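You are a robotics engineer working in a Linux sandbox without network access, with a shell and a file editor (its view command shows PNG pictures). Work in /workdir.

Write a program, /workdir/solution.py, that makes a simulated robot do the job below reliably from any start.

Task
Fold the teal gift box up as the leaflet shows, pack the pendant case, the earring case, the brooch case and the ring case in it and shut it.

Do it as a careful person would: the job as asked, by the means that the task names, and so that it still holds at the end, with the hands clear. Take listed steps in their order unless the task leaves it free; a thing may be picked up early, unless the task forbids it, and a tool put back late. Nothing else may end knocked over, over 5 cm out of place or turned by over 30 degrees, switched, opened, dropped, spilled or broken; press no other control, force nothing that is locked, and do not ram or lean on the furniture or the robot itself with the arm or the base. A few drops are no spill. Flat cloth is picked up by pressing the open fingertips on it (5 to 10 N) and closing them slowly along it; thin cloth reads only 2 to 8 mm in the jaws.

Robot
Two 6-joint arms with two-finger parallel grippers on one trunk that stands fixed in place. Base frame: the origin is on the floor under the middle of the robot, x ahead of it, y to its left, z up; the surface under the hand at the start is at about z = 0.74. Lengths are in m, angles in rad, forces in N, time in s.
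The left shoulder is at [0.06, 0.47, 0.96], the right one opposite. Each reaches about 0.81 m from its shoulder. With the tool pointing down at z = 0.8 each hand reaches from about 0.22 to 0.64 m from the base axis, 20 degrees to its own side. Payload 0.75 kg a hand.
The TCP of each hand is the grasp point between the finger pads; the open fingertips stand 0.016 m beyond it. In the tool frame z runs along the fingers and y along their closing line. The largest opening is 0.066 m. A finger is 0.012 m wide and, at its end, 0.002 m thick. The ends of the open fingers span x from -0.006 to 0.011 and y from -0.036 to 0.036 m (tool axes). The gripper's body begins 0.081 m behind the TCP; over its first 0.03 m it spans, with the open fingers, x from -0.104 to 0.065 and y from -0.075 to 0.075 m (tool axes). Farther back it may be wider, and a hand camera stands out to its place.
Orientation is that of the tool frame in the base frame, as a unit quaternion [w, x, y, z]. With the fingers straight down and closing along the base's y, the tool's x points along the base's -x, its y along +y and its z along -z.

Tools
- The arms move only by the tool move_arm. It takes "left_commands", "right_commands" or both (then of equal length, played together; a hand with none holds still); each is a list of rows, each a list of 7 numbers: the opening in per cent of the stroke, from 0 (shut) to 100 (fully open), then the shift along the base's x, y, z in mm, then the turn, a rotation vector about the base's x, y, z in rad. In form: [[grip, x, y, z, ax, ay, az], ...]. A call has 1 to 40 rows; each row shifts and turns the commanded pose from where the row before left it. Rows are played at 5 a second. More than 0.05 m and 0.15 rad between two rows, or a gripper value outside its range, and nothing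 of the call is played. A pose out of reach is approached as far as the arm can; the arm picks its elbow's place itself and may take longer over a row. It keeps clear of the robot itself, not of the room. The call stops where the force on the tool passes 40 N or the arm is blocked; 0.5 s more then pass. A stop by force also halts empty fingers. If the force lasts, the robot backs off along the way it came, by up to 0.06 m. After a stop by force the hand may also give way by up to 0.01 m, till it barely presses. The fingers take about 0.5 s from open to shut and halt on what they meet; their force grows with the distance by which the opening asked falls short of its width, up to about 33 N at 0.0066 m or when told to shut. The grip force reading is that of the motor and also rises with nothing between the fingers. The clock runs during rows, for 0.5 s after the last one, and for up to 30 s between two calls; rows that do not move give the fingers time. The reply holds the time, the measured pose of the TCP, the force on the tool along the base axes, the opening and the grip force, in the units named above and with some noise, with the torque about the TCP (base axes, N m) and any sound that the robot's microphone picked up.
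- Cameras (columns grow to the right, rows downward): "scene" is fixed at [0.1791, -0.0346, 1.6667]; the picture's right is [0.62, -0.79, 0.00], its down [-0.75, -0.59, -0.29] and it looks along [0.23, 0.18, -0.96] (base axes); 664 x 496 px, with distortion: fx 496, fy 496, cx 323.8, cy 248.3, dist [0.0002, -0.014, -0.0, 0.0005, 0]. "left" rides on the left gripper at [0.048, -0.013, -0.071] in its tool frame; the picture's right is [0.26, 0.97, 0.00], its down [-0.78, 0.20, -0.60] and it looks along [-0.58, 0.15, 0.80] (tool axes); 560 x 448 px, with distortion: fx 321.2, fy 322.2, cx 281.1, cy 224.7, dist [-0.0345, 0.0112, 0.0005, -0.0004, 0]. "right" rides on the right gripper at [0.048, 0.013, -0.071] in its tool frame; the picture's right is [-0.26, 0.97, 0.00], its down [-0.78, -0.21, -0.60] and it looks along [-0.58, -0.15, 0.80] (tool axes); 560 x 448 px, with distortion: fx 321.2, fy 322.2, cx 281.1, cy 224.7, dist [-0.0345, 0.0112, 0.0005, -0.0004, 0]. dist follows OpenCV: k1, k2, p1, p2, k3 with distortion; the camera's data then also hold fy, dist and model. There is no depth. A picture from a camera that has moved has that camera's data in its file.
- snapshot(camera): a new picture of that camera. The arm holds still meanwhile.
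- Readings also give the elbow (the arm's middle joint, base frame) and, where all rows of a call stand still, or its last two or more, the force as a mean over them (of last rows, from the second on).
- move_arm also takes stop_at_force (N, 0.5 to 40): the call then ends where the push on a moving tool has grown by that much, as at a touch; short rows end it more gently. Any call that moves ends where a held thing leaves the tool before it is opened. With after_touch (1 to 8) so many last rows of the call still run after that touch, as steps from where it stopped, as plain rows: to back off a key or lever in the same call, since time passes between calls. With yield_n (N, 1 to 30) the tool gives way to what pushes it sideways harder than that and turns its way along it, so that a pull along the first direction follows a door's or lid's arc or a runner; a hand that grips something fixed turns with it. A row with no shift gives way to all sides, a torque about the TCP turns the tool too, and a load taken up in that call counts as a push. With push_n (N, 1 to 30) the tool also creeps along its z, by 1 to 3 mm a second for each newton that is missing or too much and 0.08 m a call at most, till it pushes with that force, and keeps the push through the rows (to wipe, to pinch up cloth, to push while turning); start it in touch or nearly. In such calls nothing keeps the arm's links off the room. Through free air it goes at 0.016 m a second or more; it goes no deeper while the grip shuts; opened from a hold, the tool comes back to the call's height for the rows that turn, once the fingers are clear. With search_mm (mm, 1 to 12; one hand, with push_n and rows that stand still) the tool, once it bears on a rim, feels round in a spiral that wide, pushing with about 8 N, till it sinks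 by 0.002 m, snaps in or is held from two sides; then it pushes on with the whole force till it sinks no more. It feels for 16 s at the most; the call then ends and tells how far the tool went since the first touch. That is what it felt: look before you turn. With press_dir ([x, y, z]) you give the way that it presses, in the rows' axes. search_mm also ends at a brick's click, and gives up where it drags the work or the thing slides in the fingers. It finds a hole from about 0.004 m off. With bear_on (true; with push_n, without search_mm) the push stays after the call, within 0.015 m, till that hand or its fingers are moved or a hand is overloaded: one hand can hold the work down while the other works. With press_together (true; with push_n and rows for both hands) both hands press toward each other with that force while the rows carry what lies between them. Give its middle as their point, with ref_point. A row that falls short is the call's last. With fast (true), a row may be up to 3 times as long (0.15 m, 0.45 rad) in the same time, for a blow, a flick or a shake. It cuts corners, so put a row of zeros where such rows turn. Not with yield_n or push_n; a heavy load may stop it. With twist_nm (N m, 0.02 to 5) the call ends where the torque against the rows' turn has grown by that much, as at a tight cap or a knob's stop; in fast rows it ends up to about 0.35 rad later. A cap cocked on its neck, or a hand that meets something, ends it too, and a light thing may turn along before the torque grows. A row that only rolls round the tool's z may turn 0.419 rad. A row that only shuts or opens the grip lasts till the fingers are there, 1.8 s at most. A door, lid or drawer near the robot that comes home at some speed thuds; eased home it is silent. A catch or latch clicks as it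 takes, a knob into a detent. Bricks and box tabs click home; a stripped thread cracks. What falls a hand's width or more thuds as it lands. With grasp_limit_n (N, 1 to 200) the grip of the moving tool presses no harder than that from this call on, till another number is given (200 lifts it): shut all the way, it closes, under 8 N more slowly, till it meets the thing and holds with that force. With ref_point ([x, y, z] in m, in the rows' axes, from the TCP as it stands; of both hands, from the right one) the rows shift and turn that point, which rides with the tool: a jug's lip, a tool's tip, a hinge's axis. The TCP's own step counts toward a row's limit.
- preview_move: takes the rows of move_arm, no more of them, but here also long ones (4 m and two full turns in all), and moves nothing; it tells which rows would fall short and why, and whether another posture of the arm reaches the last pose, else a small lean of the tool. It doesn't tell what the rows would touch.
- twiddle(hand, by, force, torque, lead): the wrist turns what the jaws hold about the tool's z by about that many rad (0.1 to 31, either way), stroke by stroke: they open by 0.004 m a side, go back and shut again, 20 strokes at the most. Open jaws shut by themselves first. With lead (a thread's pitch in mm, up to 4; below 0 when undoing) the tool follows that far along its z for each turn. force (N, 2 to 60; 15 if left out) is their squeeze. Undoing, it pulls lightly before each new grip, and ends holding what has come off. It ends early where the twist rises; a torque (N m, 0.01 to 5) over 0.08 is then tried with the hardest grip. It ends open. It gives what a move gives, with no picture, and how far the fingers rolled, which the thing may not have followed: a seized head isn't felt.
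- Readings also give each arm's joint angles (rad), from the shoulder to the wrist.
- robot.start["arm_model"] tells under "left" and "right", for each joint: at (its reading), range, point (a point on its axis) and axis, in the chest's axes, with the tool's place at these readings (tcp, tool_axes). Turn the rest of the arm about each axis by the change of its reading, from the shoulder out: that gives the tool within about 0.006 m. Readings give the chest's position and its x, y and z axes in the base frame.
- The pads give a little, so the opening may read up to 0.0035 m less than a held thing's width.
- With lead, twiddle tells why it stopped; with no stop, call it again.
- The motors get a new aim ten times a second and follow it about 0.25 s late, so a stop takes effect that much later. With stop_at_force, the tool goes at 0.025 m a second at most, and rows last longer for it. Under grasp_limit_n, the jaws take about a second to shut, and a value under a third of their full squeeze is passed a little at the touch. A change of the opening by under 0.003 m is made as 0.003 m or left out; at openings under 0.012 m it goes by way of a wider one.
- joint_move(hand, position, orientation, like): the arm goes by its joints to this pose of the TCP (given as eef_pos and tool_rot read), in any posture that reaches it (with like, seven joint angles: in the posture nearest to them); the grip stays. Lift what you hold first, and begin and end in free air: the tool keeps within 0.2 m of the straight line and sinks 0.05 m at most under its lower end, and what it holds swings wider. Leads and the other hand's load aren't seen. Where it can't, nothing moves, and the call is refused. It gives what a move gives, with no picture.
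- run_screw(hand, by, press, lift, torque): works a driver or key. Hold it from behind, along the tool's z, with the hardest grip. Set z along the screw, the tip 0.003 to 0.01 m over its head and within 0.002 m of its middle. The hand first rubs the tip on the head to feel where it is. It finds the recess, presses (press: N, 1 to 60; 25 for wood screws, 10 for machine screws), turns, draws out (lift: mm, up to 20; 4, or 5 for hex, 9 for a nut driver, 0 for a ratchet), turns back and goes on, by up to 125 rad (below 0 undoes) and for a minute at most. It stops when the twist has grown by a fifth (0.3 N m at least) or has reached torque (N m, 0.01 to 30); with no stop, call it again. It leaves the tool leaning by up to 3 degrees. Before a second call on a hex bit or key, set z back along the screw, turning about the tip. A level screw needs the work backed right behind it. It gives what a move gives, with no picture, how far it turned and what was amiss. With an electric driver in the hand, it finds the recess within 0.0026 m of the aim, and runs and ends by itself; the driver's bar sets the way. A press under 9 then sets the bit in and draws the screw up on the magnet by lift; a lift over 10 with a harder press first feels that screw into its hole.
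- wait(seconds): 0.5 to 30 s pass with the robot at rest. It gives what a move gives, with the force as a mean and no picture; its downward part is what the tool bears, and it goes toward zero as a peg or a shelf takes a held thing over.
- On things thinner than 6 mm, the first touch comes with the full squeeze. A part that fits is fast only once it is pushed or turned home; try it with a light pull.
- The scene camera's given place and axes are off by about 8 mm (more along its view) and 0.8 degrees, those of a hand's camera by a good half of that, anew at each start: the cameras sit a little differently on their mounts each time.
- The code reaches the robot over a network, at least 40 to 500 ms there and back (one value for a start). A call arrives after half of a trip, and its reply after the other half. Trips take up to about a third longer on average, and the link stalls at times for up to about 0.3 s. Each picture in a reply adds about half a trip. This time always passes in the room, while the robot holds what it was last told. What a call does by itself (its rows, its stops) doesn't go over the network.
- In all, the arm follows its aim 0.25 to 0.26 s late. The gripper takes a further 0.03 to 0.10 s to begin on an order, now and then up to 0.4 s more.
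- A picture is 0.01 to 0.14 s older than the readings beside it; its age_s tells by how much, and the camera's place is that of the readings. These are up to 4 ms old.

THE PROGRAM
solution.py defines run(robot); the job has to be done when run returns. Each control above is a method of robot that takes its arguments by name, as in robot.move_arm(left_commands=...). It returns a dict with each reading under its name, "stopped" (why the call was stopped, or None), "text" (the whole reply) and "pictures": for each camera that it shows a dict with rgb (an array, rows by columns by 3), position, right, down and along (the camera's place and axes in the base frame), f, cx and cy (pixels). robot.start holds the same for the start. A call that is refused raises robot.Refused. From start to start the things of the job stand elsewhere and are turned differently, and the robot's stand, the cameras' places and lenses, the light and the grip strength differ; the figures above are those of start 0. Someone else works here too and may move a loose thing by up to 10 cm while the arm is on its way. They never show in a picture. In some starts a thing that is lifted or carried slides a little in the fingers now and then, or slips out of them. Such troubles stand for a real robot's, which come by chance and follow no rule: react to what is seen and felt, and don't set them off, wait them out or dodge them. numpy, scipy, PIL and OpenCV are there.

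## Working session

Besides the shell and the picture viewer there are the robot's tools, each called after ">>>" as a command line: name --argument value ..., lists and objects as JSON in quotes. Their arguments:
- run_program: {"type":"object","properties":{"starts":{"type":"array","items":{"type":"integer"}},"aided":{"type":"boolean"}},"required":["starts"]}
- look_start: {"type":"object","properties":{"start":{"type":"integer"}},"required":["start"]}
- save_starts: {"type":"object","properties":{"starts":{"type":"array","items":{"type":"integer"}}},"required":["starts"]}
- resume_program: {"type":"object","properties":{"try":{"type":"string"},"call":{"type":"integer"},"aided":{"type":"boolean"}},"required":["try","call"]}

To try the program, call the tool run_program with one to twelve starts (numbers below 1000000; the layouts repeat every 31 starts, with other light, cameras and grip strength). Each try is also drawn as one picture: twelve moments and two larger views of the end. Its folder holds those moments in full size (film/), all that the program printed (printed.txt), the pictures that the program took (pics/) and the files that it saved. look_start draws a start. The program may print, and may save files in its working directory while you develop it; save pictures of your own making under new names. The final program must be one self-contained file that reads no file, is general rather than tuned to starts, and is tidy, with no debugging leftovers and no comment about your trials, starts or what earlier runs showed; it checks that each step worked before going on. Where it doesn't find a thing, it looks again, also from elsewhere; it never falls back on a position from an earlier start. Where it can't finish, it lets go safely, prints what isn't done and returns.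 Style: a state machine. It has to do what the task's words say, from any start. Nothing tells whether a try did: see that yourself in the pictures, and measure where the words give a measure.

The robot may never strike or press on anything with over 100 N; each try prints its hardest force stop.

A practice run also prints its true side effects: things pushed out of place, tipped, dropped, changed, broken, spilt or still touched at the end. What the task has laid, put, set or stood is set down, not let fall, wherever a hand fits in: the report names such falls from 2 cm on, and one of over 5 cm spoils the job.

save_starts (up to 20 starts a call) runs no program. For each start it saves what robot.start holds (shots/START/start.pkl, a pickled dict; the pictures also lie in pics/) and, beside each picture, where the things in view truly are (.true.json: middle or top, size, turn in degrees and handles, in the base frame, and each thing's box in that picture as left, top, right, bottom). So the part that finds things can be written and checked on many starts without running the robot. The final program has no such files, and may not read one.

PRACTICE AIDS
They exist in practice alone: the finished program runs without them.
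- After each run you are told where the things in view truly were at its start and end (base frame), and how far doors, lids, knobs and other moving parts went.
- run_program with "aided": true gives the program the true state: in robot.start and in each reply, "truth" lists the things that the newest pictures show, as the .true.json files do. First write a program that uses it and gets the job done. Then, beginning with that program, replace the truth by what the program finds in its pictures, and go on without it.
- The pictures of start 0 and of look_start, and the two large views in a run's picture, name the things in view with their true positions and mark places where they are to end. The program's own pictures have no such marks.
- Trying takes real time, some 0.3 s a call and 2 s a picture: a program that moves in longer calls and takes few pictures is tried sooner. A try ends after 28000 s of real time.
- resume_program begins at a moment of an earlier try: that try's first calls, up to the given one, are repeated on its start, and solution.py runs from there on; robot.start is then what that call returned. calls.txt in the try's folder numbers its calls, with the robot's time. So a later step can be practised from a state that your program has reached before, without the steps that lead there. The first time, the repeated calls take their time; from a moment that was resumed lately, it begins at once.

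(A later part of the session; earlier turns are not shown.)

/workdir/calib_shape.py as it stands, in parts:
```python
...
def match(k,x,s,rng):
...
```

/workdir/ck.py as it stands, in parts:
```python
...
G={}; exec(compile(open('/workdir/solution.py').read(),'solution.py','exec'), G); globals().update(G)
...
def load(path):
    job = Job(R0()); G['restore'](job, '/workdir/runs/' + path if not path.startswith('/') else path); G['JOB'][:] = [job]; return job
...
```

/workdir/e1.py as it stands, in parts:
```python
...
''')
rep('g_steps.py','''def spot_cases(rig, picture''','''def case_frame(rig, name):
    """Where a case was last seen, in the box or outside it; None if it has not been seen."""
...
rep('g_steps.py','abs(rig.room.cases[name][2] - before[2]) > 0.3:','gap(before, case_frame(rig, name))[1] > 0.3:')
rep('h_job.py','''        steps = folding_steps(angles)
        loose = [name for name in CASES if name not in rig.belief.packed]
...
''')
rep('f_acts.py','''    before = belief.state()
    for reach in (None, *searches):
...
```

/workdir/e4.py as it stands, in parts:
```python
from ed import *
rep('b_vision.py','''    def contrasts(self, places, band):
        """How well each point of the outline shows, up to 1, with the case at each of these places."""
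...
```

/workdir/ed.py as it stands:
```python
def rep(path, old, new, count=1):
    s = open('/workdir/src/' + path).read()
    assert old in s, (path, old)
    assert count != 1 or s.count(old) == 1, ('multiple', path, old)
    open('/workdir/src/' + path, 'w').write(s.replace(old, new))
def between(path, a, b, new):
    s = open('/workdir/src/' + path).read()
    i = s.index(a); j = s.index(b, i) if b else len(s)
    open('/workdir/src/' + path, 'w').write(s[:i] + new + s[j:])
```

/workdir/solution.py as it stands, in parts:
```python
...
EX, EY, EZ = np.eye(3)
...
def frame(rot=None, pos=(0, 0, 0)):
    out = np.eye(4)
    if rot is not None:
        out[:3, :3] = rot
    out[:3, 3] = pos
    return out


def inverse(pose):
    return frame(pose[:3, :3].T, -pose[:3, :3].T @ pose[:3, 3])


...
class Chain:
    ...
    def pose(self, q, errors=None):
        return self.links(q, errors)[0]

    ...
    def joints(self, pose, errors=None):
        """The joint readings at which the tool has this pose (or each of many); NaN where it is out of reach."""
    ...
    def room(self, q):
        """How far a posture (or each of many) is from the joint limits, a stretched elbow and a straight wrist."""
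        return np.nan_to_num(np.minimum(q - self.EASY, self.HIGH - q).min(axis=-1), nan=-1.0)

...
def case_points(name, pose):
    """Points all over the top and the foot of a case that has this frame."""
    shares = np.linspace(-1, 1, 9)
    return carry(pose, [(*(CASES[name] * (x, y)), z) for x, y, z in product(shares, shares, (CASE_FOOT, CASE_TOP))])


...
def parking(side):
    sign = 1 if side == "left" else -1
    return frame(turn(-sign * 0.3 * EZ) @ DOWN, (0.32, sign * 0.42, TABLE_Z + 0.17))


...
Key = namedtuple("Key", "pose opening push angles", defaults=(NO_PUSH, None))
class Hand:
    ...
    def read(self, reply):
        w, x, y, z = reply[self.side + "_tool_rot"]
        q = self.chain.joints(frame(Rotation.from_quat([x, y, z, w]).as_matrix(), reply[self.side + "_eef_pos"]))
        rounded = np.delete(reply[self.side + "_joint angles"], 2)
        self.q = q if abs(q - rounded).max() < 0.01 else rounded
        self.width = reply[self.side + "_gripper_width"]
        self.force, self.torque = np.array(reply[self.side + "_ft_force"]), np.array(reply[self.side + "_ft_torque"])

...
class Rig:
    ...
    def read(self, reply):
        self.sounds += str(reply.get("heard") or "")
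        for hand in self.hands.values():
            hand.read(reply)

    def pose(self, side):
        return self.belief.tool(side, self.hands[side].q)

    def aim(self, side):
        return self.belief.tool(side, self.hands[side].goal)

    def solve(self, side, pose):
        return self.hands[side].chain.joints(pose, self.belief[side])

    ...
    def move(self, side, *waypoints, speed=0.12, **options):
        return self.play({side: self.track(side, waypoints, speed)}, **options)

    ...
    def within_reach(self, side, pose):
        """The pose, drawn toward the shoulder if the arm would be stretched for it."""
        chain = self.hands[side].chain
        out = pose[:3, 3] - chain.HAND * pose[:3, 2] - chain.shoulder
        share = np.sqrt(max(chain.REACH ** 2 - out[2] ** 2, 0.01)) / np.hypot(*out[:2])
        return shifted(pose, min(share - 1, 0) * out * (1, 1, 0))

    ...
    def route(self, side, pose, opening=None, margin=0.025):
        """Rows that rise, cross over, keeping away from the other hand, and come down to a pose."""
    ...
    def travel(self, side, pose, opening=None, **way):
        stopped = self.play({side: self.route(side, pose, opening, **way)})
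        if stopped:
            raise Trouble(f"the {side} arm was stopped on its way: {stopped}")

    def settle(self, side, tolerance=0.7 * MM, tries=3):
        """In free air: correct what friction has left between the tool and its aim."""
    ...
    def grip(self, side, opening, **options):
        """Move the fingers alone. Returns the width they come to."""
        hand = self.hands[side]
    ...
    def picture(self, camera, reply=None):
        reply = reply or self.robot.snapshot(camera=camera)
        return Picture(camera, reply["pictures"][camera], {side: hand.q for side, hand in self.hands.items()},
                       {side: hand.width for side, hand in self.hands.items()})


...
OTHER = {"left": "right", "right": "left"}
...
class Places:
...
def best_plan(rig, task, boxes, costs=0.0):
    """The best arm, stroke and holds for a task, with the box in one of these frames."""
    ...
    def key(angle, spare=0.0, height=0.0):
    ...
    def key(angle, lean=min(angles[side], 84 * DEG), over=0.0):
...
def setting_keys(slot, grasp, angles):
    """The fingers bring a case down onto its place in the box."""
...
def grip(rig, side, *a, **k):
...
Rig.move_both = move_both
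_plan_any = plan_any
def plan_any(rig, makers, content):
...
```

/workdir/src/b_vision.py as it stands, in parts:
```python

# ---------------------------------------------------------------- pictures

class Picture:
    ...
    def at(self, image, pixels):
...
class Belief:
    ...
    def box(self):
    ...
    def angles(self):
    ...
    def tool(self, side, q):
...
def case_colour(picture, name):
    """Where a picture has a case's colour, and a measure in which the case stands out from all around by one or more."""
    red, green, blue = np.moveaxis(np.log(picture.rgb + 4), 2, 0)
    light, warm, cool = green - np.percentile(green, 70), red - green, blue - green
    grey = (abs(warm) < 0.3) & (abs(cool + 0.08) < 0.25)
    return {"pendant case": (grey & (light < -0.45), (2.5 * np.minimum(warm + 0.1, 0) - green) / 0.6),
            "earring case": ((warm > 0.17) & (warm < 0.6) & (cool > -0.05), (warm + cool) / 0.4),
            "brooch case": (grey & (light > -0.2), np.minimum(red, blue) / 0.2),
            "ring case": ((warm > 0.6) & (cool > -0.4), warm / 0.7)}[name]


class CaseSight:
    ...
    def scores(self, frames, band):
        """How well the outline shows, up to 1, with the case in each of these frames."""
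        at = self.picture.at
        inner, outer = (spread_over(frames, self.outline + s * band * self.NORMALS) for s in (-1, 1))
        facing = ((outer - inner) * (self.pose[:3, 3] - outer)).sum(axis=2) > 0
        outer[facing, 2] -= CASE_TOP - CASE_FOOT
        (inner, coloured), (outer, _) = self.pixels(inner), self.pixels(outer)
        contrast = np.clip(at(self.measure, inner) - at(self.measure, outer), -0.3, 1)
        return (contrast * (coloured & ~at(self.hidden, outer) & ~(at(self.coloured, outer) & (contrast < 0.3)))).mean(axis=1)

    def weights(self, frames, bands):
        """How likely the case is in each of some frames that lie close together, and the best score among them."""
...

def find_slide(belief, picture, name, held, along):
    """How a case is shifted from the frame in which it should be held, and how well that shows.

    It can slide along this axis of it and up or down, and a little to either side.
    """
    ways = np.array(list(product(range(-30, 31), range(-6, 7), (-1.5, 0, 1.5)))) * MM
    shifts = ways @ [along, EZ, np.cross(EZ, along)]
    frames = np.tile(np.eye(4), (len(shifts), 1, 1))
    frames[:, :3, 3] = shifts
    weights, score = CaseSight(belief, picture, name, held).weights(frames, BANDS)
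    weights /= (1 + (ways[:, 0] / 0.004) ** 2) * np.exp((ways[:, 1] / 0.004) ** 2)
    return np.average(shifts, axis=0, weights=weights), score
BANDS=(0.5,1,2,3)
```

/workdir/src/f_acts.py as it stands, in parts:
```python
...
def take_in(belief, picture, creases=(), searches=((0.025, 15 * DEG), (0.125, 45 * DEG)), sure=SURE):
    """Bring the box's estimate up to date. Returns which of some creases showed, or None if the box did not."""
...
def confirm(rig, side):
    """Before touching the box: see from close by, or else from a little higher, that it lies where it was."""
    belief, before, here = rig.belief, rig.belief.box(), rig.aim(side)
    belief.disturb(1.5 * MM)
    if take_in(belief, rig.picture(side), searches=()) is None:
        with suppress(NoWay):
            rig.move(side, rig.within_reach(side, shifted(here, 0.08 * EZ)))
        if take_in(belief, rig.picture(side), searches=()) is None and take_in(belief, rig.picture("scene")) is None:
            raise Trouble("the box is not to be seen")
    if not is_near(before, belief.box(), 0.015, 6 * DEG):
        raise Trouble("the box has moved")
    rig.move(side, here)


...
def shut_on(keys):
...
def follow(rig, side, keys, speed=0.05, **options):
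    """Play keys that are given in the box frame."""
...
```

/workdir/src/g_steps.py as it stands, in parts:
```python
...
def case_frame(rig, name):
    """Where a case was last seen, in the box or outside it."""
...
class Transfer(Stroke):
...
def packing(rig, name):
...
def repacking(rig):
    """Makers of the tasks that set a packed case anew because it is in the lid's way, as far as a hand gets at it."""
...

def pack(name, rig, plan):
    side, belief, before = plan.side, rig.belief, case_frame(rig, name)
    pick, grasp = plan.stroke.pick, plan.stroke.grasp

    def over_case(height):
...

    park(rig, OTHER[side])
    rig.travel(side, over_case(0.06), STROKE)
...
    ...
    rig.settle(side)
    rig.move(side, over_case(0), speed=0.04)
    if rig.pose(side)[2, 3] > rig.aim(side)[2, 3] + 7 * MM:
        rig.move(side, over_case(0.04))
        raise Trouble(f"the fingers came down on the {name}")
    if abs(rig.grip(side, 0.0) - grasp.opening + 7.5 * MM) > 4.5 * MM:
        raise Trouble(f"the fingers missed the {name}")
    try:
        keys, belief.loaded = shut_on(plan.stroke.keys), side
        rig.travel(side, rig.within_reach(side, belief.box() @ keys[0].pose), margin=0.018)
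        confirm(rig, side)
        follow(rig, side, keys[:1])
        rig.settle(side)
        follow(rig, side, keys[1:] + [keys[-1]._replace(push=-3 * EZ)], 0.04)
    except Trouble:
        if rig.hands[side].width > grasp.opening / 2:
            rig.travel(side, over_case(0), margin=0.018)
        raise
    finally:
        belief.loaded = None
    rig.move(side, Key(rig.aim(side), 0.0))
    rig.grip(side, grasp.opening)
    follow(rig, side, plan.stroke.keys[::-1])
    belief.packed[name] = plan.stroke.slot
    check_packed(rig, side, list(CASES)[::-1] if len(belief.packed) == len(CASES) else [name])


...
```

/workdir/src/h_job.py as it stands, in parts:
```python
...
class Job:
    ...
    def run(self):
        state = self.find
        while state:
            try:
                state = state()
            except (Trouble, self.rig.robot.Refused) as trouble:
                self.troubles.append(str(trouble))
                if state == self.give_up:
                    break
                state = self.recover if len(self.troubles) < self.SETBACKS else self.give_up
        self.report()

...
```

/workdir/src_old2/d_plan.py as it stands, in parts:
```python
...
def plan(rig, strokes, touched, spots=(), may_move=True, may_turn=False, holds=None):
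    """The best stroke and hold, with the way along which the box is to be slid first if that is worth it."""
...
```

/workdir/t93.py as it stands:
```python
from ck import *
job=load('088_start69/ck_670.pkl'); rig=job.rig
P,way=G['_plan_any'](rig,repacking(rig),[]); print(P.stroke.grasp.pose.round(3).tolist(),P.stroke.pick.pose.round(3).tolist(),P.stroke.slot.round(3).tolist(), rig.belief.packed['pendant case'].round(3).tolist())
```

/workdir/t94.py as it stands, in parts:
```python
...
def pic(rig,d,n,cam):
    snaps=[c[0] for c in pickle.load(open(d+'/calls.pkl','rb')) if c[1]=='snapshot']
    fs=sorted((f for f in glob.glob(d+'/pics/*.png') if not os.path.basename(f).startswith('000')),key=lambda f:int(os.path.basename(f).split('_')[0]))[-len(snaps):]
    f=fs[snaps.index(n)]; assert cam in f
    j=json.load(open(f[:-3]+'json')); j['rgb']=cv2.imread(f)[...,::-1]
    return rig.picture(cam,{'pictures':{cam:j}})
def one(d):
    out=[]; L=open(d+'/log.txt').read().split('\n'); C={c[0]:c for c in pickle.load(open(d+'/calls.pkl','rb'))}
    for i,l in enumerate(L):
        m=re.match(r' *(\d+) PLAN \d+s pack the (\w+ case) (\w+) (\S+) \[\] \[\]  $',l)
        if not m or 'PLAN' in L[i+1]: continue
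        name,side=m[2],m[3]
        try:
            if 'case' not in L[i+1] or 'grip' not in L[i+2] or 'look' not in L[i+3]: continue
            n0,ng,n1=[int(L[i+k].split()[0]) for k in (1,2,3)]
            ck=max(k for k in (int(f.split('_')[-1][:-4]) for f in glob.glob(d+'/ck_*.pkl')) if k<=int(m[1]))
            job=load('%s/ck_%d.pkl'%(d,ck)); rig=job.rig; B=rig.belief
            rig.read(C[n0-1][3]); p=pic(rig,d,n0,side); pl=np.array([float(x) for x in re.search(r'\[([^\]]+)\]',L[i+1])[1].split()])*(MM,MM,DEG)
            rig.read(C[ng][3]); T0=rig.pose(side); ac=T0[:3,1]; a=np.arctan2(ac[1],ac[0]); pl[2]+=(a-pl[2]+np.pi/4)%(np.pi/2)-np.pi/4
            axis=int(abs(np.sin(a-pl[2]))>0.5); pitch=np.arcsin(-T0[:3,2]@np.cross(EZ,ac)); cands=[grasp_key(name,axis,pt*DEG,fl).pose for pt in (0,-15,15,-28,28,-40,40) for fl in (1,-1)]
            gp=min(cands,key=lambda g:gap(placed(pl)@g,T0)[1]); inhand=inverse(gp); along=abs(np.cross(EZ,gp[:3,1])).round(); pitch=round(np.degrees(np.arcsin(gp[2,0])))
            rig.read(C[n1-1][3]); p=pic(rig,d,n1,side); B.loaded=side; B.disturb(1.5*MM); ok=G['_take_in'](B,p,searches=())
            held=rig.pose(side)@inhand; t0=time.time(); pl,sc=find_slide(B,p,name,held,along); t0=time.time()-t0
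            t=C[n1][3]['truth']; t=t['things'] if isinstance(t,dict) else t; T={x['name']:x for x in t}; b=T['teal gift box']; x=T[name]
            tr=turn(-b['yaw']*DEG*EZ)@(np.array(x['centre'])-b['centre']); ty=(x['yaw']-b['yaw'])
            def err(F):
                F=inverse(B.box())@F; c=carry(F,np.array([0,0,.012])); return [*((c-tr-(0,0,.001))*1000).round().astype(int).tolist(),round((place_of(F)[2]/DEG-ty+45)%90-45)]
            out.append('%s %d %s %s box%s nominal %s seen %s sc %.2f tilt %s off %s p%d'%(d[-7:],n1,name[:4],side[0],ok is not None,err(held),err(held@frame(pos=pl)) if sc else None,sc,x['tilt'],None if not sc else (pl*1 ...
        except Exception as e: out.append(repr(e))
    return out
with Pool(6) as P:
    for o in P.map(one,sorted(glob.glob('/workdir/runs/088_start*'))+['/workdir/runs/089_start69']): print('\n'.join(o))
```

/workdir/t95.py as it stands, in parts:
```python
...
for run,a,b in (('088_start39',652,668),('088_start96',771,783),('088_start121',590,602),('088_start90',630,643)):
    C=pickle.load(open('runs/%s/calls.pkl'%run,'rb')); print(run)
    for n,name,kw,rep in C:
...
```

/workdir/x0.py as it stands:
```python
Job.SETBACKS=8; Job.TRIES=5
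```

```bash
cd /workdir; cat > e5.py <<'EOF'
from ed import *
rep('b_vision.py','.weights(frames, BANDS)','.weights(frames, (0.5, 1, 2, 3))')
rep('b_vision.py','BANDS=(0.5,1,2,3)\n','')
rep('b_vision.py','''        return (contrast * (coloured & ~at(self.hidden, outer) & ~(at(self.coloured, outer) & (contrast < 0.3)))).mean(axis=1)
''','''        clear = coloured & ~at(self.hidden, outer) & ~(at(self.coloured, outer) & (contrast < 0.3))
        return (contrast * clear).mean(axis=1)
''')
rep('b_vision.py','''def find_slide(belief, picture, name, held, along):
    """How a case is shifted from the frame in which it should be held, and how well that shows.

    It can slide along this axis of it and up or down, and a little to either side.
    """
''','''def find_slide(belief, picture, name, grasp):
    """How a case in the camera's own hand has slid from this grasp, in its frame; zero if that does not show well."""
    held = belief.tool(picture.camera, picture.joints[picture.camera]) @ inverse(grasp)
    along = np.cross(EZ, grasp[:3, 1])
''')
rep('b_vision.py','''    return np.average(shifts, axis=0, weights=weights), score
''','''    return np.average(shifts, axis=0, weights=weights) * (score > 0.35)
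''')
rep('g_steps.py','''def pack(name, rig, plan):
''','''def bring(rig, side, pose):
    """Carry a case, which hangs below the fingers, to a pose: well above the walls if the arm reaches so high."""
    try:
        rig.travel(side, pose, margin=0.05)
    except NoWay:
        rig.travel(side, pose, margin=0.02)


def pack(name, rig, plan):
''')
between('g_steps.py','''        keys, belief.loaded = shut_on(plan.stroke.keys), side''','''    belief.packed[name] = plan.stroke.slot''','''        belief.loaded = side
        bring(rig, side, rig.within_reach(side, belief.box() @ plan.stroke.poses[0]))
        confirm(rig, side)
        slide = find_slide(belief, rig.picture(side), name, grasp.pose)
        keys = shut_on(setting_keys(plan.stroke.slot @ frame(pos=-slide), grasp, belief.angles()))
        follow(rig, side, keys[:1])
        rig.settle(side)
        follow(rig, side, keys[1:] + [keys[-1]._replace(push=-3 * EZ)], 0.04)
    except Trouble:
        if rig.hands[side].width > grasp.opening / 2:
            bring(rig, side, over_case(0))
        raise
    finally:
        belief.loaded = None
    rig.move(side, Key(rig.aim(side), 0.0))
    rig.grip(side, grasp.opening)
    follow(rig, side, [key._replace(opening=grasp.opening) for key in keys[::-1]])
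''')
rep('f_acts.py','''        if take_in(belief, rig.picture(side), searches=()) is None and take_in(belief, rig.picture("scene")) is None:
''','''        if (take_in(belief, rig.picture(side), searches=()) is None and take_in(belief, rig.picture("scene")) is None
                and take_in(belief, rig.picture(OTHER[side]), searches=()) is None):
''')
rep('f_acts.py','see from close by, or else from a little higher, that it lies where it was','see from close by, or else from farther off, that it lies where it was')
rep('h_job.py','''                self.troubles.append(str(trouble))
''','''                print(f"Setback: {trouble}.")
                self.troubles.append(str(trouble))
''')
EOF
python3 e5.py; ./mk.sh x0.py; grep -n "class NoWay" -A2 solution.py; sed -n '/^def bring/,/^def check_packed/p' src/g_steps.py
cat > t96.py <<'EOF'
# dry run of pack() against a robot that does just what it is told and replays pictures
from ck import *
import glob,json,os,re
def pics(d):
    snaps=[c[0] for c in pickle.load(open(d+'/calls.pkl','rb')) if c[1]=='snapshot']
    fs=sorted((f for f in glob.glob(d+'/pics/*.png') if not os.path.basename(f).startswith('000')),key=lambda f:int(os.path.basename(f).split('_')[0]))[-len(snaps):]
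    return dict(zip(snaps,fs))
d='/workdir/runs/089_start69'; P=pics(d); C={c[0]:c for c in pickle.load(open(d+'/calls.pkl','rb'))}
job=load(d+'/ck_670.pkl'); rig=job.rig; plan,_=G['_plan_any'](rig,repacking(rig),[])
rig.read(C[679][3]); j=json.load(open(P[680][:-3]+'json')); j['rgb']=cv2.imread(P[680])[...,::-1]; p=rig.picture('left',{'pictures':{'left':j}})
rig.belief.loaded='left'; t=time.time(); s=find_slide(rig.belief,p,'pendant case',plan.stroke.grasp.pose); print(s*1000,time.time()-t)
print([(k.pose[:3,3]*1000).round() for k in setting_keys(plan.stroke.slot@frame(pos=-s),plan.stroke.grasp,{})],plan.stroke.poses[-1][:3,3]*1000)
# carrying heights for all pack plans of the last batch
for d in sorted(glob.glob('/workdir/runs/088_start*')):
    out=[]
    for l in open(d+'/log.txt'):
        m=re.match(r' *(\d+) PLAN \d+s pack the (\w+ case) (\w+) (\S+) \[\] \[\]  $',l)
        if not m: continue
        ck=max(k for k in (int(f.split('_')[-1][:-4]) for f in glob.glob(d+'/ck_*.pkl')) if k<=int(m[1]))
        job=load('%s/ck_%d.pkl'%(d,ck)); rig=job.rig
        if m[2] in rig.belief.packed or m[2] not in rig.room.cases: continue
        pl=best_plan(rig,packing(rig,m[2]),rig.belief.box()[None])
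        if not pl.stroke: continue
        s=pl.side; h=rig.hands[s]; h.goal=rig.solve(s,case_frame(rig,m[2])@pl.stroke.pick.pose); o=rig.hands[OTHER[s]]; o.goal=rig.solve(o.side,parking(o.side)); res=[]
        for mg in (0.018,0.05):
            try:
                path=rig.route(s,rig.within_reach(s,rig.belief.box()@pl.stroke.poses[0]),margin=mg); low=1
                for r in path:
                    pts=case_points(m[2],inverse(rig.belief.box())@rig.belief.tool(s,r[0])@inverse(pl.stroke.grasp.pose))
                    near=(abs(pts[:,0])<0.095)&(abs(pts[:,1])<0.075); low=min(low,pts[near,2].min(initial=1))
                res.append(round(low*1000))
            except NoWay: res.append(None)
        out.append(tuple(res))
    print(d[-7:],out)
EOF
timeout 250 python3 t96.py
```

```text
867:class NoWay(Trouble):
868-    """An arm cannot go where it is wanted; it has not moved."""
869-
def bring(rig, side, pose):
    """Carry a case, which hangs below the fingers, to a pose: well above the walls if the arm reaches so high."""
    try:
        rig.travel(side, pose, margin=0.05)
    except NoWay:
        rig.travel(side, pose, margin=0.02)


def pack(name, rig, plan):
    side, belief, before = plan.side, rig.belief, case_frame(rig, name)
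    pick, grasp = plan.stroke.pick, plan.stroke.grasp

    def over_case(height):
        return rig.within_reach(side, shifted(case_frame(rig, name) @ pick.pose, height * EZ))

    park(rig, OTHER[side])
    rig.travel(side, over_case(0.06), STROKE)
    if not spot_cases(rig, rig.picture(side), [name], 0.02, 0.42) or gap(before, case_frame(rig, name))[1] > 0.3:
        raise Trouble(f"the {name} has moved")
    rig.move(side, Key(over_case(0.022), pick.opening))
    rig.settle(side)
    rig.move(side, over_case(0), speed=0.04)
    if rig.pose(side)[2, 3] > rig.aim(side)[2, 3] + 7 * MM:
        rig.move(side, over_case(0.04))
        raise Trouble(f"the fingers came down on the {name}")
    if abs(rig.grip(side, 0.0) - grasp.opening + 7.5 * MM) > 4.5 * MM:
        raise Trouble(f"the fingers missed the {name}")
    try:
        belief.loaded = side
        bring(rig, side, rig.within_reach(side, belief.box() @ plan.stroke.poses[0]))
        confirm(rig, side)
        slide = find_slide(belief, rig.picture(side), name, grasp.pose)
        keys = shut_on(setting_keys(plan.stroke.slot @ frame(pos=-slide), grasp, belief.angles()))
        follow(rig, side, keys[:1])
        rig.settle(side)
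        follow(rig, side, keys[1:] + [keys[-1]._replace(push=-3 * EZ)], 0.04)
    except Trouble:
        if rig.hands[side].width > grasp.opening / 2:
            bring(rig, side, over_case(0))
        raise
    finally:
        belief.loaded = None
    rig.move(side, Key(rig.aim(side), 0.0))
    rig.grip(side, grasp.opening)
    follow(rig, side, [key._replace(opening=grasp.opening) for key in keys[::-1]])
    belief.packed[name] = plan.stroke.slot
    check_packed(rig, side, list(CASES)[::-1] if len(belief.packed) == len(CASES) else [name])


def check_packed(rig, side, names):
[-1.2  5.   0.2] 0.06048250198364258
[array([ 35., -31.,  76.]), array([ 35., -31.,  51.]), array([ 35., -31.,  26.])] [ 34.  -25.9  26. ]
tart101 [(52, 54), (53, 54), (54, 54), (54, 54), (53, 54)]
tart121 [(53, 54), (30, 54), (54, 54), (54, 54), (54, 54)]
start39 [(54, 54), (53, 54), (54, 54), (39, 54), (49, 54), (48, 54)]
start41 [(53, 54), (54, 54), (52, 54)]
start42 [(53, 53), (53, 53), (49, 53), (51, 53)]
start43 [(53, 53), (53, 53), (53, 53), (53, 53)]
start60 [(53, 53), (53, 53), (53, 53), (50, 53)]
start63 [(53, 54), (54, 54), (50, 54), (54, 54)]
start69 [(53, 53), (53, 53), (51, 53), (53, 54)]
start81 []
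start90 [(53, 54), (30, 54), (52, 54), (54, 54), (54, 54)]
start96 [(54, 54), (54, 54), (54, 54), (54, 54), (53, 53), (39, 53), (39, 53), (39, 53), (53, 53)]
```

```bash
cd /workdir; cat src/[a-z]_*.py > solution.py; python3 -m py_compile solution.py; awk 'length>125{print FNR": "length}' solution.py; wc -l solution.py; python3 - <<'EOF'
import ast,re,collections,builtins
s=open('/workdir/solution.py').read(); t=ast.parse(s)
words=collections.Counter(re.findall(r'[A-Za-z_]\w*',s)); stored=set(dir(builtins))
for n in ast.walk(t):
    names=[]
    if isinstance(n,(ast.FunctionDef,ast.ClassDef)): names=[n.name]
    elif isinstance(n,ast.Name) and isinstance(n.ctx,ast.Store): names=[n.id]
    elif isinstance(n,ast.arg): stored.add(n.arg)
    elif isinstance(n,ast.ExceptHandler): stored.add(n.name)
    elif isinstance(n,(ast.Import,ast.ImportFrom)): names=[a.asname or a.name for a in n.names]
    stored|=set(names)
    for x in names:
        if words[x]<2: print('unused',x,n.lineno)
print('undefined',{n.id for n in ast.walk(t) if isinstance(n,ast.Name)}-stored)
EOF
sed -n '/    def open_steps/,/    def check/p' solution.py; grep -n "open(\|truth\|pickle" solution.py; cp solution.py final_B.py
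```

```text
2750 solution.py
unused __getitem__ 454
undefined set()
    def open_steps(self):
        """The makers of the tasks that may come next."""
        rig, angles = self.rig, self.rig.belief.angles()
        loose = [name for name in CASES if name not in rig.belief.packed]
        if is_down(angles) and not loose:
            return [] if rig.lid_pressed else [partial(seating, angles)]
        steps = folding_steps(angles) or repacking(rig)
        if steps:
            return steps
        if loose:
            locate(rig, loose[0])
            return self.open_steps() if loose[0] in rig.belief.packed else [partial(packing, rig, loose[0])]
        return [partial(shutting, angles)]

    def choose(self):
        """Pick the next step and the way to do it; slide the box first if the arms cannot do it where it lies."""
        steps = self.open_steps()
        if not steps:
            return self.finish
        self.plan, way = plan_any(self.rig, steps, self.aims)
        if way:
            overlook(self.rig)
            self.plan, way = plan_any(self.rig, steps, self.aims)
        if not way:
            return self.perform
        self.aims.append(placed(way[-1]))
        if len(self.aims) > self.HAULS:
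            self.troubles.append("the box cannot be brought into reach")
            return self.give_up
        haul(self.rig, way)
        return self.choose

    def perform(self):
        rig, plan, task, self.aims = self.rig, self.plan, self.plan.task, []
        self.tries[task.name] += 1
        if self.tries[task.name] > self.TRIES:
            self.troubles.append(f"it did not work to {task.name}")
            return self.give_up
        for side, stroke in [(plan.side, plan.stroke)] + [(OTHER[plan.side], hold) for hold in plan.holds]:
            rig.tried[task.name].append((side, rig.solve(side, rig.belief.box() @ stroke.poses[-1])))
        task.perform(rig, plan)
        return self.check

    def check(self):
```

>>> run_program --starts '[200,201,202,203,204,205,206,207,208,209,210,211]' --aided false

```text
start 200: the program ran to its end; ended at 1543 s after 706 calls; force stops 0; side effects: none; picture: runs/090_start200/film.png
truly, at the start (base frame, m): teal gift box middle [0.374, 0.113, 0.741], turned -55.0 degrees; pendant case middle [0.412, -0.235, 0.752], turned 6.0 degrees; teal gift box inside top [0.376, 0.114, 0.743], turned -55.0 degrees; earring case middle [0.494, -0.232, 0.752], turned -4.0 degrees; brooch case middle [0.409, -0.155, 0.752], turned -1.0 degrees; ring case middle [0.491, -0.152, 0.752], turned 10.0 degrees; order tray middle [0.451, -0.193, 0.744], turned 2.0 degrees; teal gift box wall top middle [0.284, 0.05, 0.741], turned to -0.0 degrees (shut 90.0, open 0.0); teal gift box front wall middle [0.303, 0.063, 0.741], turned to -0.0 degrees (shut 90.0, open 0.0); teal gift box inner wall middle [0.265, 0.037, 0.741], turned to 0.0 degrees (shut 90.0, open 0.0); teal gift box right front ear middle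 [0.363, -0.025, 0.741], turned to -0.0 degrees (shut 90.0, open 0.0); teal gift box left front ear middle [0.241, 0.15, 0.741], turned to -0.0 degrees (shut 90.0, open 0.0); polishing cloth middle [0.458, -0.447, 0.756], its own corners [[0.374, -0.413, 0.741], [0.354, -0.495, 0.742], [0.524, -0.445, 0.741], [0.495, -0.322, 0.741]], 32% lying open; teal gift box left side middle [0.313, 0.2, 0.741], turned to 0.0 degrees (shut 90.0, open 0.0); teal gift box right side middle [0.435, 0.026, 0.741], turned to 0.0 degrees (shut 90.0, open 0.0); teal gift box back wall middle [0.445, 0.163, 0.741], turned to -0.0 degrees (shut 90.0, open 0.0)
truly, at the end (base frame, m): teal gift box middle [0.35, 0.025, 0.741], turned -37.0 degrees; teal gift box inside top [0.351, 0.026, 0.743], turned -37.0 degrees; polishing cloth middle [0.458, -0.447, 0.756], its own corners [[0.374, -0.413, 0.741], [0.354, -0.495, 0.742], [0.524, -0.445, 0.741], [0.495, -0.322, 0.741]], 32% lying open; folded work t-shirt middle [0.422, 0.542, 0.769], turned -89.0 degrees; folded work t-shirt middle [0.428, 0.535, 0.749], turned -91.0 degrees; order tray middle [0.451, -0.194, 0.744], turned 2.0 degrees; teal gift box left lid wing middle [0.289, 0.078, 0.763], turned to 95.1 degrees (shut 90.0, open 0.0); teal gift box left side middle [0.281, 0.077, 0.762], turned to 89.7 degrees (shut 90.0, open 0.0); teal gift box back wall middle [0.391, 0.079, 0.762], turned to 87.3 degrees (shut 90.0, open 0.0); teal gift box lid middle [0.354, 0.03, 0.778], turned to 95.7 degrees (shut 90.0, open 0.0); teal gift box wall top middle [0.312, -0.026, 0.782], turned to 82.7 degrees (shut 90.0, open 0.0); teal gift box front wall middle [0.31, -0.028, 0.762], turned to 89.3 degrees (shut 90.0, open 0.0); teal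 gift box inner wall middle [0.314, -0.023, 0.763], turned to 96.2 degrees (shut 90.0, open 0.0); teal gift box lid flap middle [0.317, -0.019, 0.759], turned to 83.8 degrees (shut 90.0, open 0.0); teal gift box right side middle [0.419, -0.027, 0.762], turned to 91.3 degrees (shut 90.0, open 0.0); teal gift box right lid wing middle [0.417, -0.019, 0.763], turned to 98.7 degrees (shut 90.0, open 0.0)
truly, parts that move: teal gift box wall top turns from 90 (shut) to 0 (open) degrees: -0 at the start, -0 to 82.9 on the way, 82.7 at the end; teal gift box front wall turns from 90 (shut) to 0 (open) degrees: -0 at the start, -2.5 to 90.7 on the way, 89.3 at the end; teal gift box inner wall turns from 90 (shut) to 0 (open) degrees: 0 at the start, -1.3 to 123.8 on the way, 96.2 at the end; teal gift box right front ear turns from 90 (shut) to 0 (open) degrees: -0 at the start, -12.9 to 147.6 on the way, 89.5 at the end; teal gift box left front ear turns from 90 (shut) to 0 (open) degrees: -0 at the start, -12.7 to 147.9 on the way, 89.5 at the end; teal gift box left side turns from 90 (shut) to 0 (open) degrees: 0 at the start, 0 to 142.3 on the way, 89.7 at the end; teal gift box right side turns from 90 (shut) to 0 (open) degrees: 0 at the start, 0 to 140.5 on the way, 91.3 at the end; teal gift box back wall turns from 90 (shut) to 0 (open) degrees: -0 at the start, -1.2 to 90.6 on the way, 87.3 at the end
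The box is folded, packed and shut.

start 201: the program ran to its end; ended at 1368 s after 675 calls; force stops 0; side effects: none; picture: runs/090_start201/film.png
truly, at the start (base frame, m): teal gift box middle [0.412, 0.069, 0.741], turned 32.0 degrees; pendant case middle [0.406, -0.224, 0.752], turned -83.0 degrees; teal gift box inside top [0.411, 0.07, 0.743], turned 32.0 degrees; earring case middle [0.41, -0.306, 0.752], turned -93.0 degrees; brooch case middle [0.486, -0.22, 0.752], turned -90.0 degrees; ring case middle [0.49, -0.302, 0.752], turned -79.0 degrees; teal gift box left side middle [0.321, 0.013, 0.741], turned to 0.0 degrees (shut 90.0, open 0.0); teal gift box left front ear middle [0.368, -0.062, 0.741], turned to -0.0 degrees (shut 90.0, open 0.0); teal gift box left back ear middle [0.276, 0.086, 0.741], turned to 0.0 degrees (shut 90.0, open 0.0); teal gift box front wall middle [0.458, -0.005, 0.741], turned to -0.0 degrees (shut 90.0, open 0.0); teal gift box back wall middle [0.367, 0.143, 0.741], turned to -0.0 degrees (shut 90.0, open 0.0); teal gift box wall top middle [0.47, -0.025, 0.741], turned to -0.0 degrees (shut 90.0, open 0.0); teal gift box inner wall middle [0.482, -0.044, 0.741], turned to 0.0 degrees (shut 90.0, open 0.0); teal gift box right side middle [0.503, 0.125, 0.741], turned to 0.0 degrees (shut 90.0, open 0.0); teal gift box left lid wing middle [0.24, 0.164, 0.741], turned to 0.0 degrees (shut 90.0, open 0.0); teal gift box lid middle [0.324, 0.212, 0.741], turned to 0.0 degrees (shut 90.0, open 0.0)
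truly, at the end (base frame, m): teal gift box inside top [0.383, -0.037, 0.743], turned -20.0 degrees; folded work t-shirt middle [0.422, 0.491, 0.769], turned -89.0 degrees; folded work t-shirt middle [0.428, 0.483, 0.749], turned -91.0 degrees; polishing cloth middle [0.458, -0.497, 0.756], its own corners [[0.374, -0.463, 0.741], [0.354, -0.545, 0.742], [0.524, -0.495, 0.741], [0.495, -0.372, 0.741]], 32% lying open; order tray middle [0.448, -0.262, 0.744], turned -87.0 degrees; teal gift box wall top middle [0.361, -0.098, 0.782], turned to 83.3 degrees (shut 90.0, open 0.0); teal gift box front wall middle [0.359, -0.101, 0.762], turned to 89.3 degrees (shut 90.0, open 0.0); teal gift box inner wall middle [0.362, -0.095, 0.763], turned to 95.6 degrees (shut 90.0, open 0.0); teal gift box lid flap middle [0.363, -0.09, 0.764], turned to 85.5 degrees (shut 90.0, open 0.0); teal gift box right side middle [0.463, -0.067, 0.762], turned to 90.8 degrees (shut 90.0, open 0.0); teal gift box right lid wing middle [0.458, -0.061, 0.766], turned to 100.3 degrees (shut 90.0, open 0.0); teal gift box lid middle [0.384, -0.032, 0.781], turned to 93.9 degrees (shut 90.0, open 0.0); teal gift box back wall middle [0.405, 0.025, 0.762], turned to 86.9 degrees (shut 90.0, open 0.0); teal gift box left side middle [0.3, -0.009, 0.762], turned to 89.5 degrees (shut 90.0, open 0.0); teal gift box left lid wing middle [0.308, -0.007, 0.766], turned to 96.2 degrees (shut 90.0, open 0.0)
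truly, parts that move: teal gift box left side turns from 90 (shut) to 0 (open) degrees: 0 at the start, 0 to 144.2 on the way, 89.5 at the end; teal gift box left front ear turns from 90 (shut) to 0 (open) degrees: -0 at the start, -22.8 to 148.1 on the way, 89.5 at the end; teal gift box left back ear turns from 90 (shut) to 0 (open) degrees: 0 at the start, -22.8 to 147.9 on the way, 89.3 at the end; teal gift box front wall turns from 90 (shut) to 0 (open) degrees: -0 at the start, -0.1 to 90.6 on the way, 89.3 at the end; teal gift box back wall turns from 90 (shut) to 0 (open) degrees: -0 at the start, -0.7 to 90.6 on the way, 86.9 at the end; teal gift box wall top turns from 90 (shut) to 0 (open) degrees: -0 at the start, -0 to 86.7 on the way, 83.3 at the end; teal gift box inner wall turns from 90 (shut) to 0 (open) degrees: 0 at the start, -1.2 to 122.6 on the way, 95.6 at the end; teal gift box right side turns from 90 (shut) to 0 (open) degrees: 0 at the start, 0 to 138.2 on the way, 90.8 at the end
The box is folded, packed and shut.

start 202: the program ran to its end; ended at 1744 s after 761 calls; force stops 0; side effects: none; picture: runs/090_start202/film.png
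truly, at the start (base frame, m): teal gift box middle [0.366, 0.123, 0.741], turned -77.0 degrees; pendant case middle [0.332, -0.084, 0.752], turned -79.0 degrees; teal gift box inside top [0.367, 0.123, 0.743], turned -77.0 degrees; earring case middle [0.342, -0.165, 0.752], turned -89.0 degrees; brooch case middle [0.412, -0.074, 0.752], turned -86.0 degrees; ring case middle [0.421, -0.155, 0.752], turned -75.0 degrees; polishing cloth middle [0.458, -0.397, 0.756], its own corners [[0.374, -0.363, 0.741], [0.354, -0.445, 0.742], [0.524, -0.395, 0.741], [0.495, -0.272, 0.741]], 32% lying open; order tray middle [0.377, -0.119, 0.744], turned -83.0 degrees; teal gift box front wall middle [0.281, 0.104, 0.741], turned to -0.0 degrees (shut 90.0, open 0.0); teal gift box wall top middle [0.258, 0.099, 0.741], turned to -0.0 degrees (shut 90.0, open 0.0); teal gift box inner wall middle [0.236, 0.093, 0.741], turned to 0.0 degrees (shut 90.0, open 0.0); teal gift box left side middle [0.342, 0.227, 0.741], turned to 0.0 degrees (shut 90.0, open 0.0); teal gift box left front ear middle [0.256, 0.207, 0.741], turned to -0.0 degrees (shut 90.0, open 0.0); teal gift box back wall middle [0.45, 0.142, 0.741], turned to -0.0 degrees (shut 90.0, open 0.0); teal gift box right side middle [0.389, 0.019, 0.741], turned to 0.0 degrees (shut 90.0, open 0.0); teal gift box right front ear middle [0.303, 0.0, 0.741], turned to -0.0 degrees (shut 90.0, open 0.0)
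truly, at the end (base frame, m): teal gift box middle [0.3, 0.072, 0.741], turned -6.0 degrees; pendant case middle [0.269, 0.102, 0.751], turned 172.0 degrees; earring case middle [0.333, 0.094, 0.751], turned -3.0 degrees; polishing cloth middle [0.458, -0.397, 0.756], its own corners [[0.374, -0.363, 0.741], [0.354, -0.445, 0.742], [0.524, -0.395, 0.741], [0.495, -0.272, 0.741]], 32% lying open; folded work t-shirt middle [0.422, 0.592, 0.769], turned -88.0 degrees; folded work t-shirt middle [0.429, 0.586, 0.749], turned -91.0 degrees; teal gift box lid middle [0.308, 0.148, 0.833], turned to 51.2 degrees (shut 90.0, open 0.0); teal gift box lid flap middle [0.306, 0.123, 0.904], turned to 31.3 degrees (shut 90.0, open 0.0); teal gift box left lid wing middle [0.226, 0.141, 0.832], turned to 95.5 degrees (shut 90.0, open 0.0); teal gift box back wall middle [0.308, 0.15, 0.757], turned to 52.3 degrees (shut 90.0, open 0.0); teal gift box right lid wing middle [0.386, 0.125, 0.832], turned to 100.0 degrees (shut 90.0, open 0.0); teal gift box left back ear middle [0.243, 0.142, 0.762], turned to 87.8 degrees (shut 90.0, open 0.0); teal gift box right back ear middle [0.37, 0.129, 0.762], turned to 87.4 degrees (shut 90.0, open 0.0); order tray middle [0.376, -0.119, 0.744], turned -83.0 degrees; teal gift box left side middle [0.214, 0.08, 0.762], turned to 89.1 degrees (shut 90.0, open 0.0); teal gift box wall top middle [0.294, 0.008, 0.782], turned to 81.0 degrees (shut 90.0, open 0.0)
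truly, parts that move: teal gift box front wall turns from 90 (shut) to 0 (open) degrees: -0 at the start, -0.9 to 91.9 on the way, 89.3 at the end; teal gift box wall top turns from 90 (shut) to 0 (open) degrees: -0 at the start, -0.4 to 82.6 on the way, 81 at the end; teal gift box inner wall turns from 90 (shut) to 0 (open) degrees: 0 at the start, -1.1 to 126.4 on the way, 97.9 at the end; teal gift box left side turns from 90 (shut) to 0 (open) degrees: 0 at the start, 0 to 142.7 on the way, 89.1 at the end; teal gift box left front ear turns from 90 (shut) to 0 (open) degrees: -0 at the start, -13.5 to 150.7 on the way, 89.5 at the end; teal gift box back wall turns from 90 (shut) to 0 (open) degrees: -0 at the start, -1.3 to 90.7 on the way, 52.3 at the end; teal gift box right side turns from 90 (shut) to 0 (open) degrees: 0 at the start, 0 to 143.1 on the way, 89.6 at the end; teal gift box right front ear turns from 90 (shut) to 0 (open) degrees: -0 at the start, -19.7 to 142.6 on the way, 89.5 at the end
The box is folded, packed and shut.

start 203: the program ran to its end; ended at 1730 s after 728 calls; force stops 0; side effects: none; picture: runs/090_start203/film.png
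truly, at the start (base frame, m): teal gift box middle [0.425, 0.204, 0.741], turned -82.0 degrees; pendant case middle [0.443, -0.145, 0.752], turned 21.0 degrees; teal gift box inside top [0.427, 0.204, 0.743], turned -82.0 degrees; earring case middle [0.521, -0.122, 0.752], turned 11.0 degrees; brooch case middle [0.42, -0.069, 0.752], turned 14.0 degrees; ring case middle [0.498, -0.045, 0.752], turned 25.0 degrees; teal gift box right front ear middle [0.354, 0.085, 0.741], turned to -0.0 degrees (shut 90.0, open 0.0); teal gift box wall top middle [0.316, 0.187, 0.741], turned to -0.0 degrees (shut 90.0, open 0.0); teal gift box front wall middle [0.339, 0.191, 0.741], turned to -0.0 degrees (shut 90.0, open 0.0); teal gift box inner wall middle [0.294, 0.184, 0.741], turned to 0.0 degrees (shut 90.0, open 0.0); teal gift box right side middle [0.441, 0.098, 0.741], turned to 0.0 degrees (shut 90.0, open 0.0); teal gift box left front ear middle [0.322, 0.296, 0.741], turned to -0.0 degrees (shut 90.0, open 0.0); teal gift box left side middle [0.41, 0.309, 0.741], turned to 0.0 degrees (shut 90.0, open 0.0); teal gift box right back ear middle [0.526, 0.111, 0.741], turned to 0.0 degrees (shut 90.0, open 0.0); teal gift box back wall middle [0.511, 0.216, 0.741], turned to -0.0 degrees (shut 90.0, open 0.0); order tray middle [0.47, -0.096, 0.744], turned 17.0 degrees
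truly, at the end (base frame, m): teal gift box middle [0.369, 0.096, 0.741], turned 3.0 degrees; polishing cloth middle [0.508, -0.347, 0.756], its own corners [[0.424, -0.313, 0.741], [0.404, -0.395, 0.742], [0.574, -0.345, 0.741], [0.545, -0.222, 0.741]], 32% lying open; teal gift box back wall middle [0.366, 0.164, 0.762], turned to 87.0 degrees (shut 90.0, open 0.0); folded work t-shirt middle [0.472, 0.642, 0.769], turned -89.0 degrees; folded work t-shirt middle [0.478, 0.634, 0.749], turned -92.0 degrees; teal gift box lid middle [0.368, 0.103, 0.779], turned to 95.1 degrees (shut 90.0, open 0.0); teal gift box left lid wing middle [0.288, 0.098, 0.764], turned to 95.1 degrees (shut 90.0, open 0.0); teal gift box left side middle [0.282, 0.093, 0.762], turned to 89.7 degrees (shut 90.0, open 0.0); teal gift box right side middle [0.455, 0.1, 0.762], turned to 90.2 degrees (shut 90.0, open 0.0); order tray middle [0.47, -0.096, 0.744], turned 17.0 degrees; teal gift box wall top middle [0.372, 0.033, 0.782], turned to 81.0 degrees (shut 90.0, open 0.0); teal gift box inner wall middle [0.371, 0.037, 0.763], turned to 97.9 degrees (shut 90.0, open 0.0); teal gift box front wall middle [0.372, 0.03, 0.762], turned to 89.3 degrees (shut 90.0, open 0.0)
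truly, parts that move: teal gift box right front ear turns from 90 (shut) to 0 (open) degrees: -0 at the start, -20 to 148 on the way, 89.5 at the end; teal gift box wall top turns from 90 (shut) to 0 (open) degrees: -0 at the start, -0.4 to 82.8 on the way, 81 at the end; teal gift box front wall turns from 90 (shut) to 0 (open) degrees: -0 at the start, -2.2 to 90.8 on the way, 89.3 at the end; teal gift box inner wall turns from 90 (shut) to 0 (open) degrees: 0 at the start, -1 to 127 on the way, 97.9 at the end; teal gift box right side turns from 90 (shut) to 0 (open) degrees: 0 at the start, 0 to 143.1 on the way, 90.2 at the end; teal gift box left front ear turns from 90 (shut) to 0 (open) degrees: -0 at the start, -8.7 to 149.1 on the way, 89.5 at the end; teal gift box left side turns from 90 (shut) to 0 (open) degrees: 0 at the start, 0 to 140.4 on the way, 89.7 at the end; teal gift box right back ear turns from 90 (shut) to 0 (open) degrees: 0 at the start, -19.9 to 148.4 on the way, 89.3 at the end
The box is folded, packed and shut.

start 204: the program ran to its end; ended at 1801 s after 773 calls; force stops 0; side effects: none; picture: runs/090_start204/film.png
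truly, at the start (base frame, m): teal gift box middle [0.462, 0.254, 0.741], turned -84.0 degrees; pendant case middle [0.443, -0.015, 0.752], turned 166.0 degrees; teal gift box inside top [0.464, 0.254, 0.743], turned -84.0 degrees; earring case middle [0.365, 0.011, 0.752], turned 156.0 degrees; brooch case middle [0.418, -0.091, 0.752], turned 159.0 degrees; ring case middle [0.34, -0.065, 0.752], turned 170.0 degrees; order tray middle [0.392, -0.04, 0.744], turned 162.0 degrees; teal gift box front wall middle [0.376, 0.245, 0.741], turned to -0.0 degrees (shut 90.0, open 0.0); teal gift box wall top middle [0.352, 0.243, 0.741], turned to -0.0 degrees (shut 90.0, open 0.0); teal gift box inner wall middle [0.33, 0.24, 0.741], turned to 0.0 degrees (shut 90.0, open 0.0); teal gift box left front ear middle [0.363, 0.351, 0.741], turned to -0.0 degrees (shut 90.0, open 0.0); teal gift box left side middle [0.451, 0.36, 0.741], turned to 0.0 degrees (shut 90.0, open 0.0); teal gift box right front ear middle [0.385, 0.139, 0.741], turned to -0.0 degrees (shut 90.0, open 0.0); teal gift box right side middle [0.473, 0.148, 0.741], turned to 0.0 degrees (shut 90.0, open 0.0); teal gift box back wall middle [0.548, 0.263, 0.741], turned to -0.0 degrees (shut 90.0, open 0.0); teal gift box left back ear middle [0.537, 0.369, 0.741], turned to 0.0 degrees (shut 90.0, open 0.0)
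truly, at the end (base frame, m): teal gift box middle [0.311, 0.171, 0.741], turned 5.0 degrees; teal gift box back wall middle [0.306, 0.239, 0.762], turned to 87.0 degrees (shut 90.0, open 0.0); polishing cloth middle [0.508, -0.297, 0.756], its own corners [[0.424, -0.263, 0.741], [0.404, -0.345, 0.742], [0.574, -0.295, 0.741], [0.545, -0.172, 0.741]], 32% lying open; teal gift box lid middle [0.311, 0.178, 0.78], turned to 94.3 degrees (shut 90.0, open 0.0); teal gift box right side middle [0.398, 0.179, 0.762], turned to 89.5 degrees (shut 90.0, open 0.0); teal gift box left lid wing middle [0.231, 0.169, 0.765], turned to 96.5 degrees (shut 90.0, open 0.0); teal gift box left side middle [0.225, 0.164, 0.762], turned to 89.6 degrees (shut 90.0, open 0.0); folded work t-shirt middle [0.472, 0.691, 0.769], turned -89.0 degrees; folded work t-shirt middle [0.478, 0.683, 0.749], turned -91.0 degrees; teal gift box wall top middle [0.317, 0.108, 0.782], turned to 81.1 degrees (shut 90.0, open 0.0); teal gift box inner wall middle [0.317, 0.112, 0.763], turned to 97.8 degrees (shut 90.0, open 0.0); teal gift box front wall middle [0.317, 0.105, 0.762], turned to 89.3 degrees (shut 90.0, open 0.0); order tray middle [0.393, -0.037, 0.744], turned 163.0 degrees
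truly, parts that move: teal gift box front wall turns from 90 (shut) to 0 (open) degrees: -0 at the start, -2.5 to 90.7 on the way, 89.3 at the end; teal gift box wall top turns from 90 (shut) to 0 (open) degrees: -0 at the start, -0.3 to 81.8 on the way, 81.1 at the end; teal gift box inner wall turns from 90 (shut) to 0 (open) degrees: 0 at the start, -1.2 to 122.6 on the way, 97.8 at the end; teal gift box left front ear turns from 90 (shut) to 0 (open) degrees: -0 at the start, -10.5 to 152 on the way, 89.5 at the end; teal gift box left side turns from 90 (shut) to 0 (open) degrees: 0 at the start, 0 to 141.2 on the way, 89.6 at the end; teal gift box right front ear turns from 90 (shut) to 0 (open) degrees: -0 at the start, -4.9 to 150.4 on the way, 89.5 at the end; teal gift box right side turns from 90 (shut) to 0 (open) degrees: 0 at the start, 0 to 138.1 on the way, 89.5 at the end; teal gift box back wall turns from 90 (shut) to 0 (open) degrees: -0 at the start, -0.5 to 90.7 on the way, 87 at the end
Setback: no hand can slide the box.
The box is folded, packed and shut.

start 205: the program ran to its end; ended at 1642 s after 704 calls; force stops 0; side effects: none; picture: runs/090_start205/film.png
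truly, at the start (base frame, m): teal gift box middle [0.336, 0.251, 0.741], turned -78.0 degrees; pendant case middle [0.365, 0.015, 0.752], turned -141.0 degrees; teal gift box inside top [0.338, 0.252, 0.743], turned -78.0 degrees; earring case middle [0.298, -0.032, 0.752], turned -151.0 degrees; brooch case middle [0.412, -0.05, 0.752], turned -148.0 degrees; ring case middle [0.345, -0.097, 0.752], turned -137.0 degrees; order tray middle [0.356, -0.04, 0.744], turned -145.0 degrees; teal gift box left back ear middle [0.398, 0.373, 0.741], turned to 0.0 degrees (shut 90.0, open 0.0); teal gift box left lid wing middle [0.483, 0.382, 0.741], turned to 0.0 degrees (shut 90.0, open 0.0); teal gift box back wall middle [0.421, 0.27, 0.741], turned to -0.0 degrees (shut 90.0, open 0.0); teal gift box lid middle [0.501, 0.287, 0.741], turned to -0.0 degrees (shut 90.0, open 0.0); teal gift box left side middle [0.314, 0.356, 0.741], turned to 0.0 degrees (shut 90.0, open 0.0); teal gift box lid flap middle [0.576, 0.303, 0.741], turned to 0.0 degrees (shut 90.0, open 0.0); teal gift box right side middle [0.359, 0.147, 0.741], turned to 0.0 degrees (shut 90.0, open 0.0); teal gift box right front ear middle [0.273, 0.129, 0.741], turned to -0.0 degrees (shut 90.0, open 0.0); teal gift box right lid wing middle [0.524, 0.193, 0.741], turned to 0.0 degrees (shut 90.0, open 0.0)
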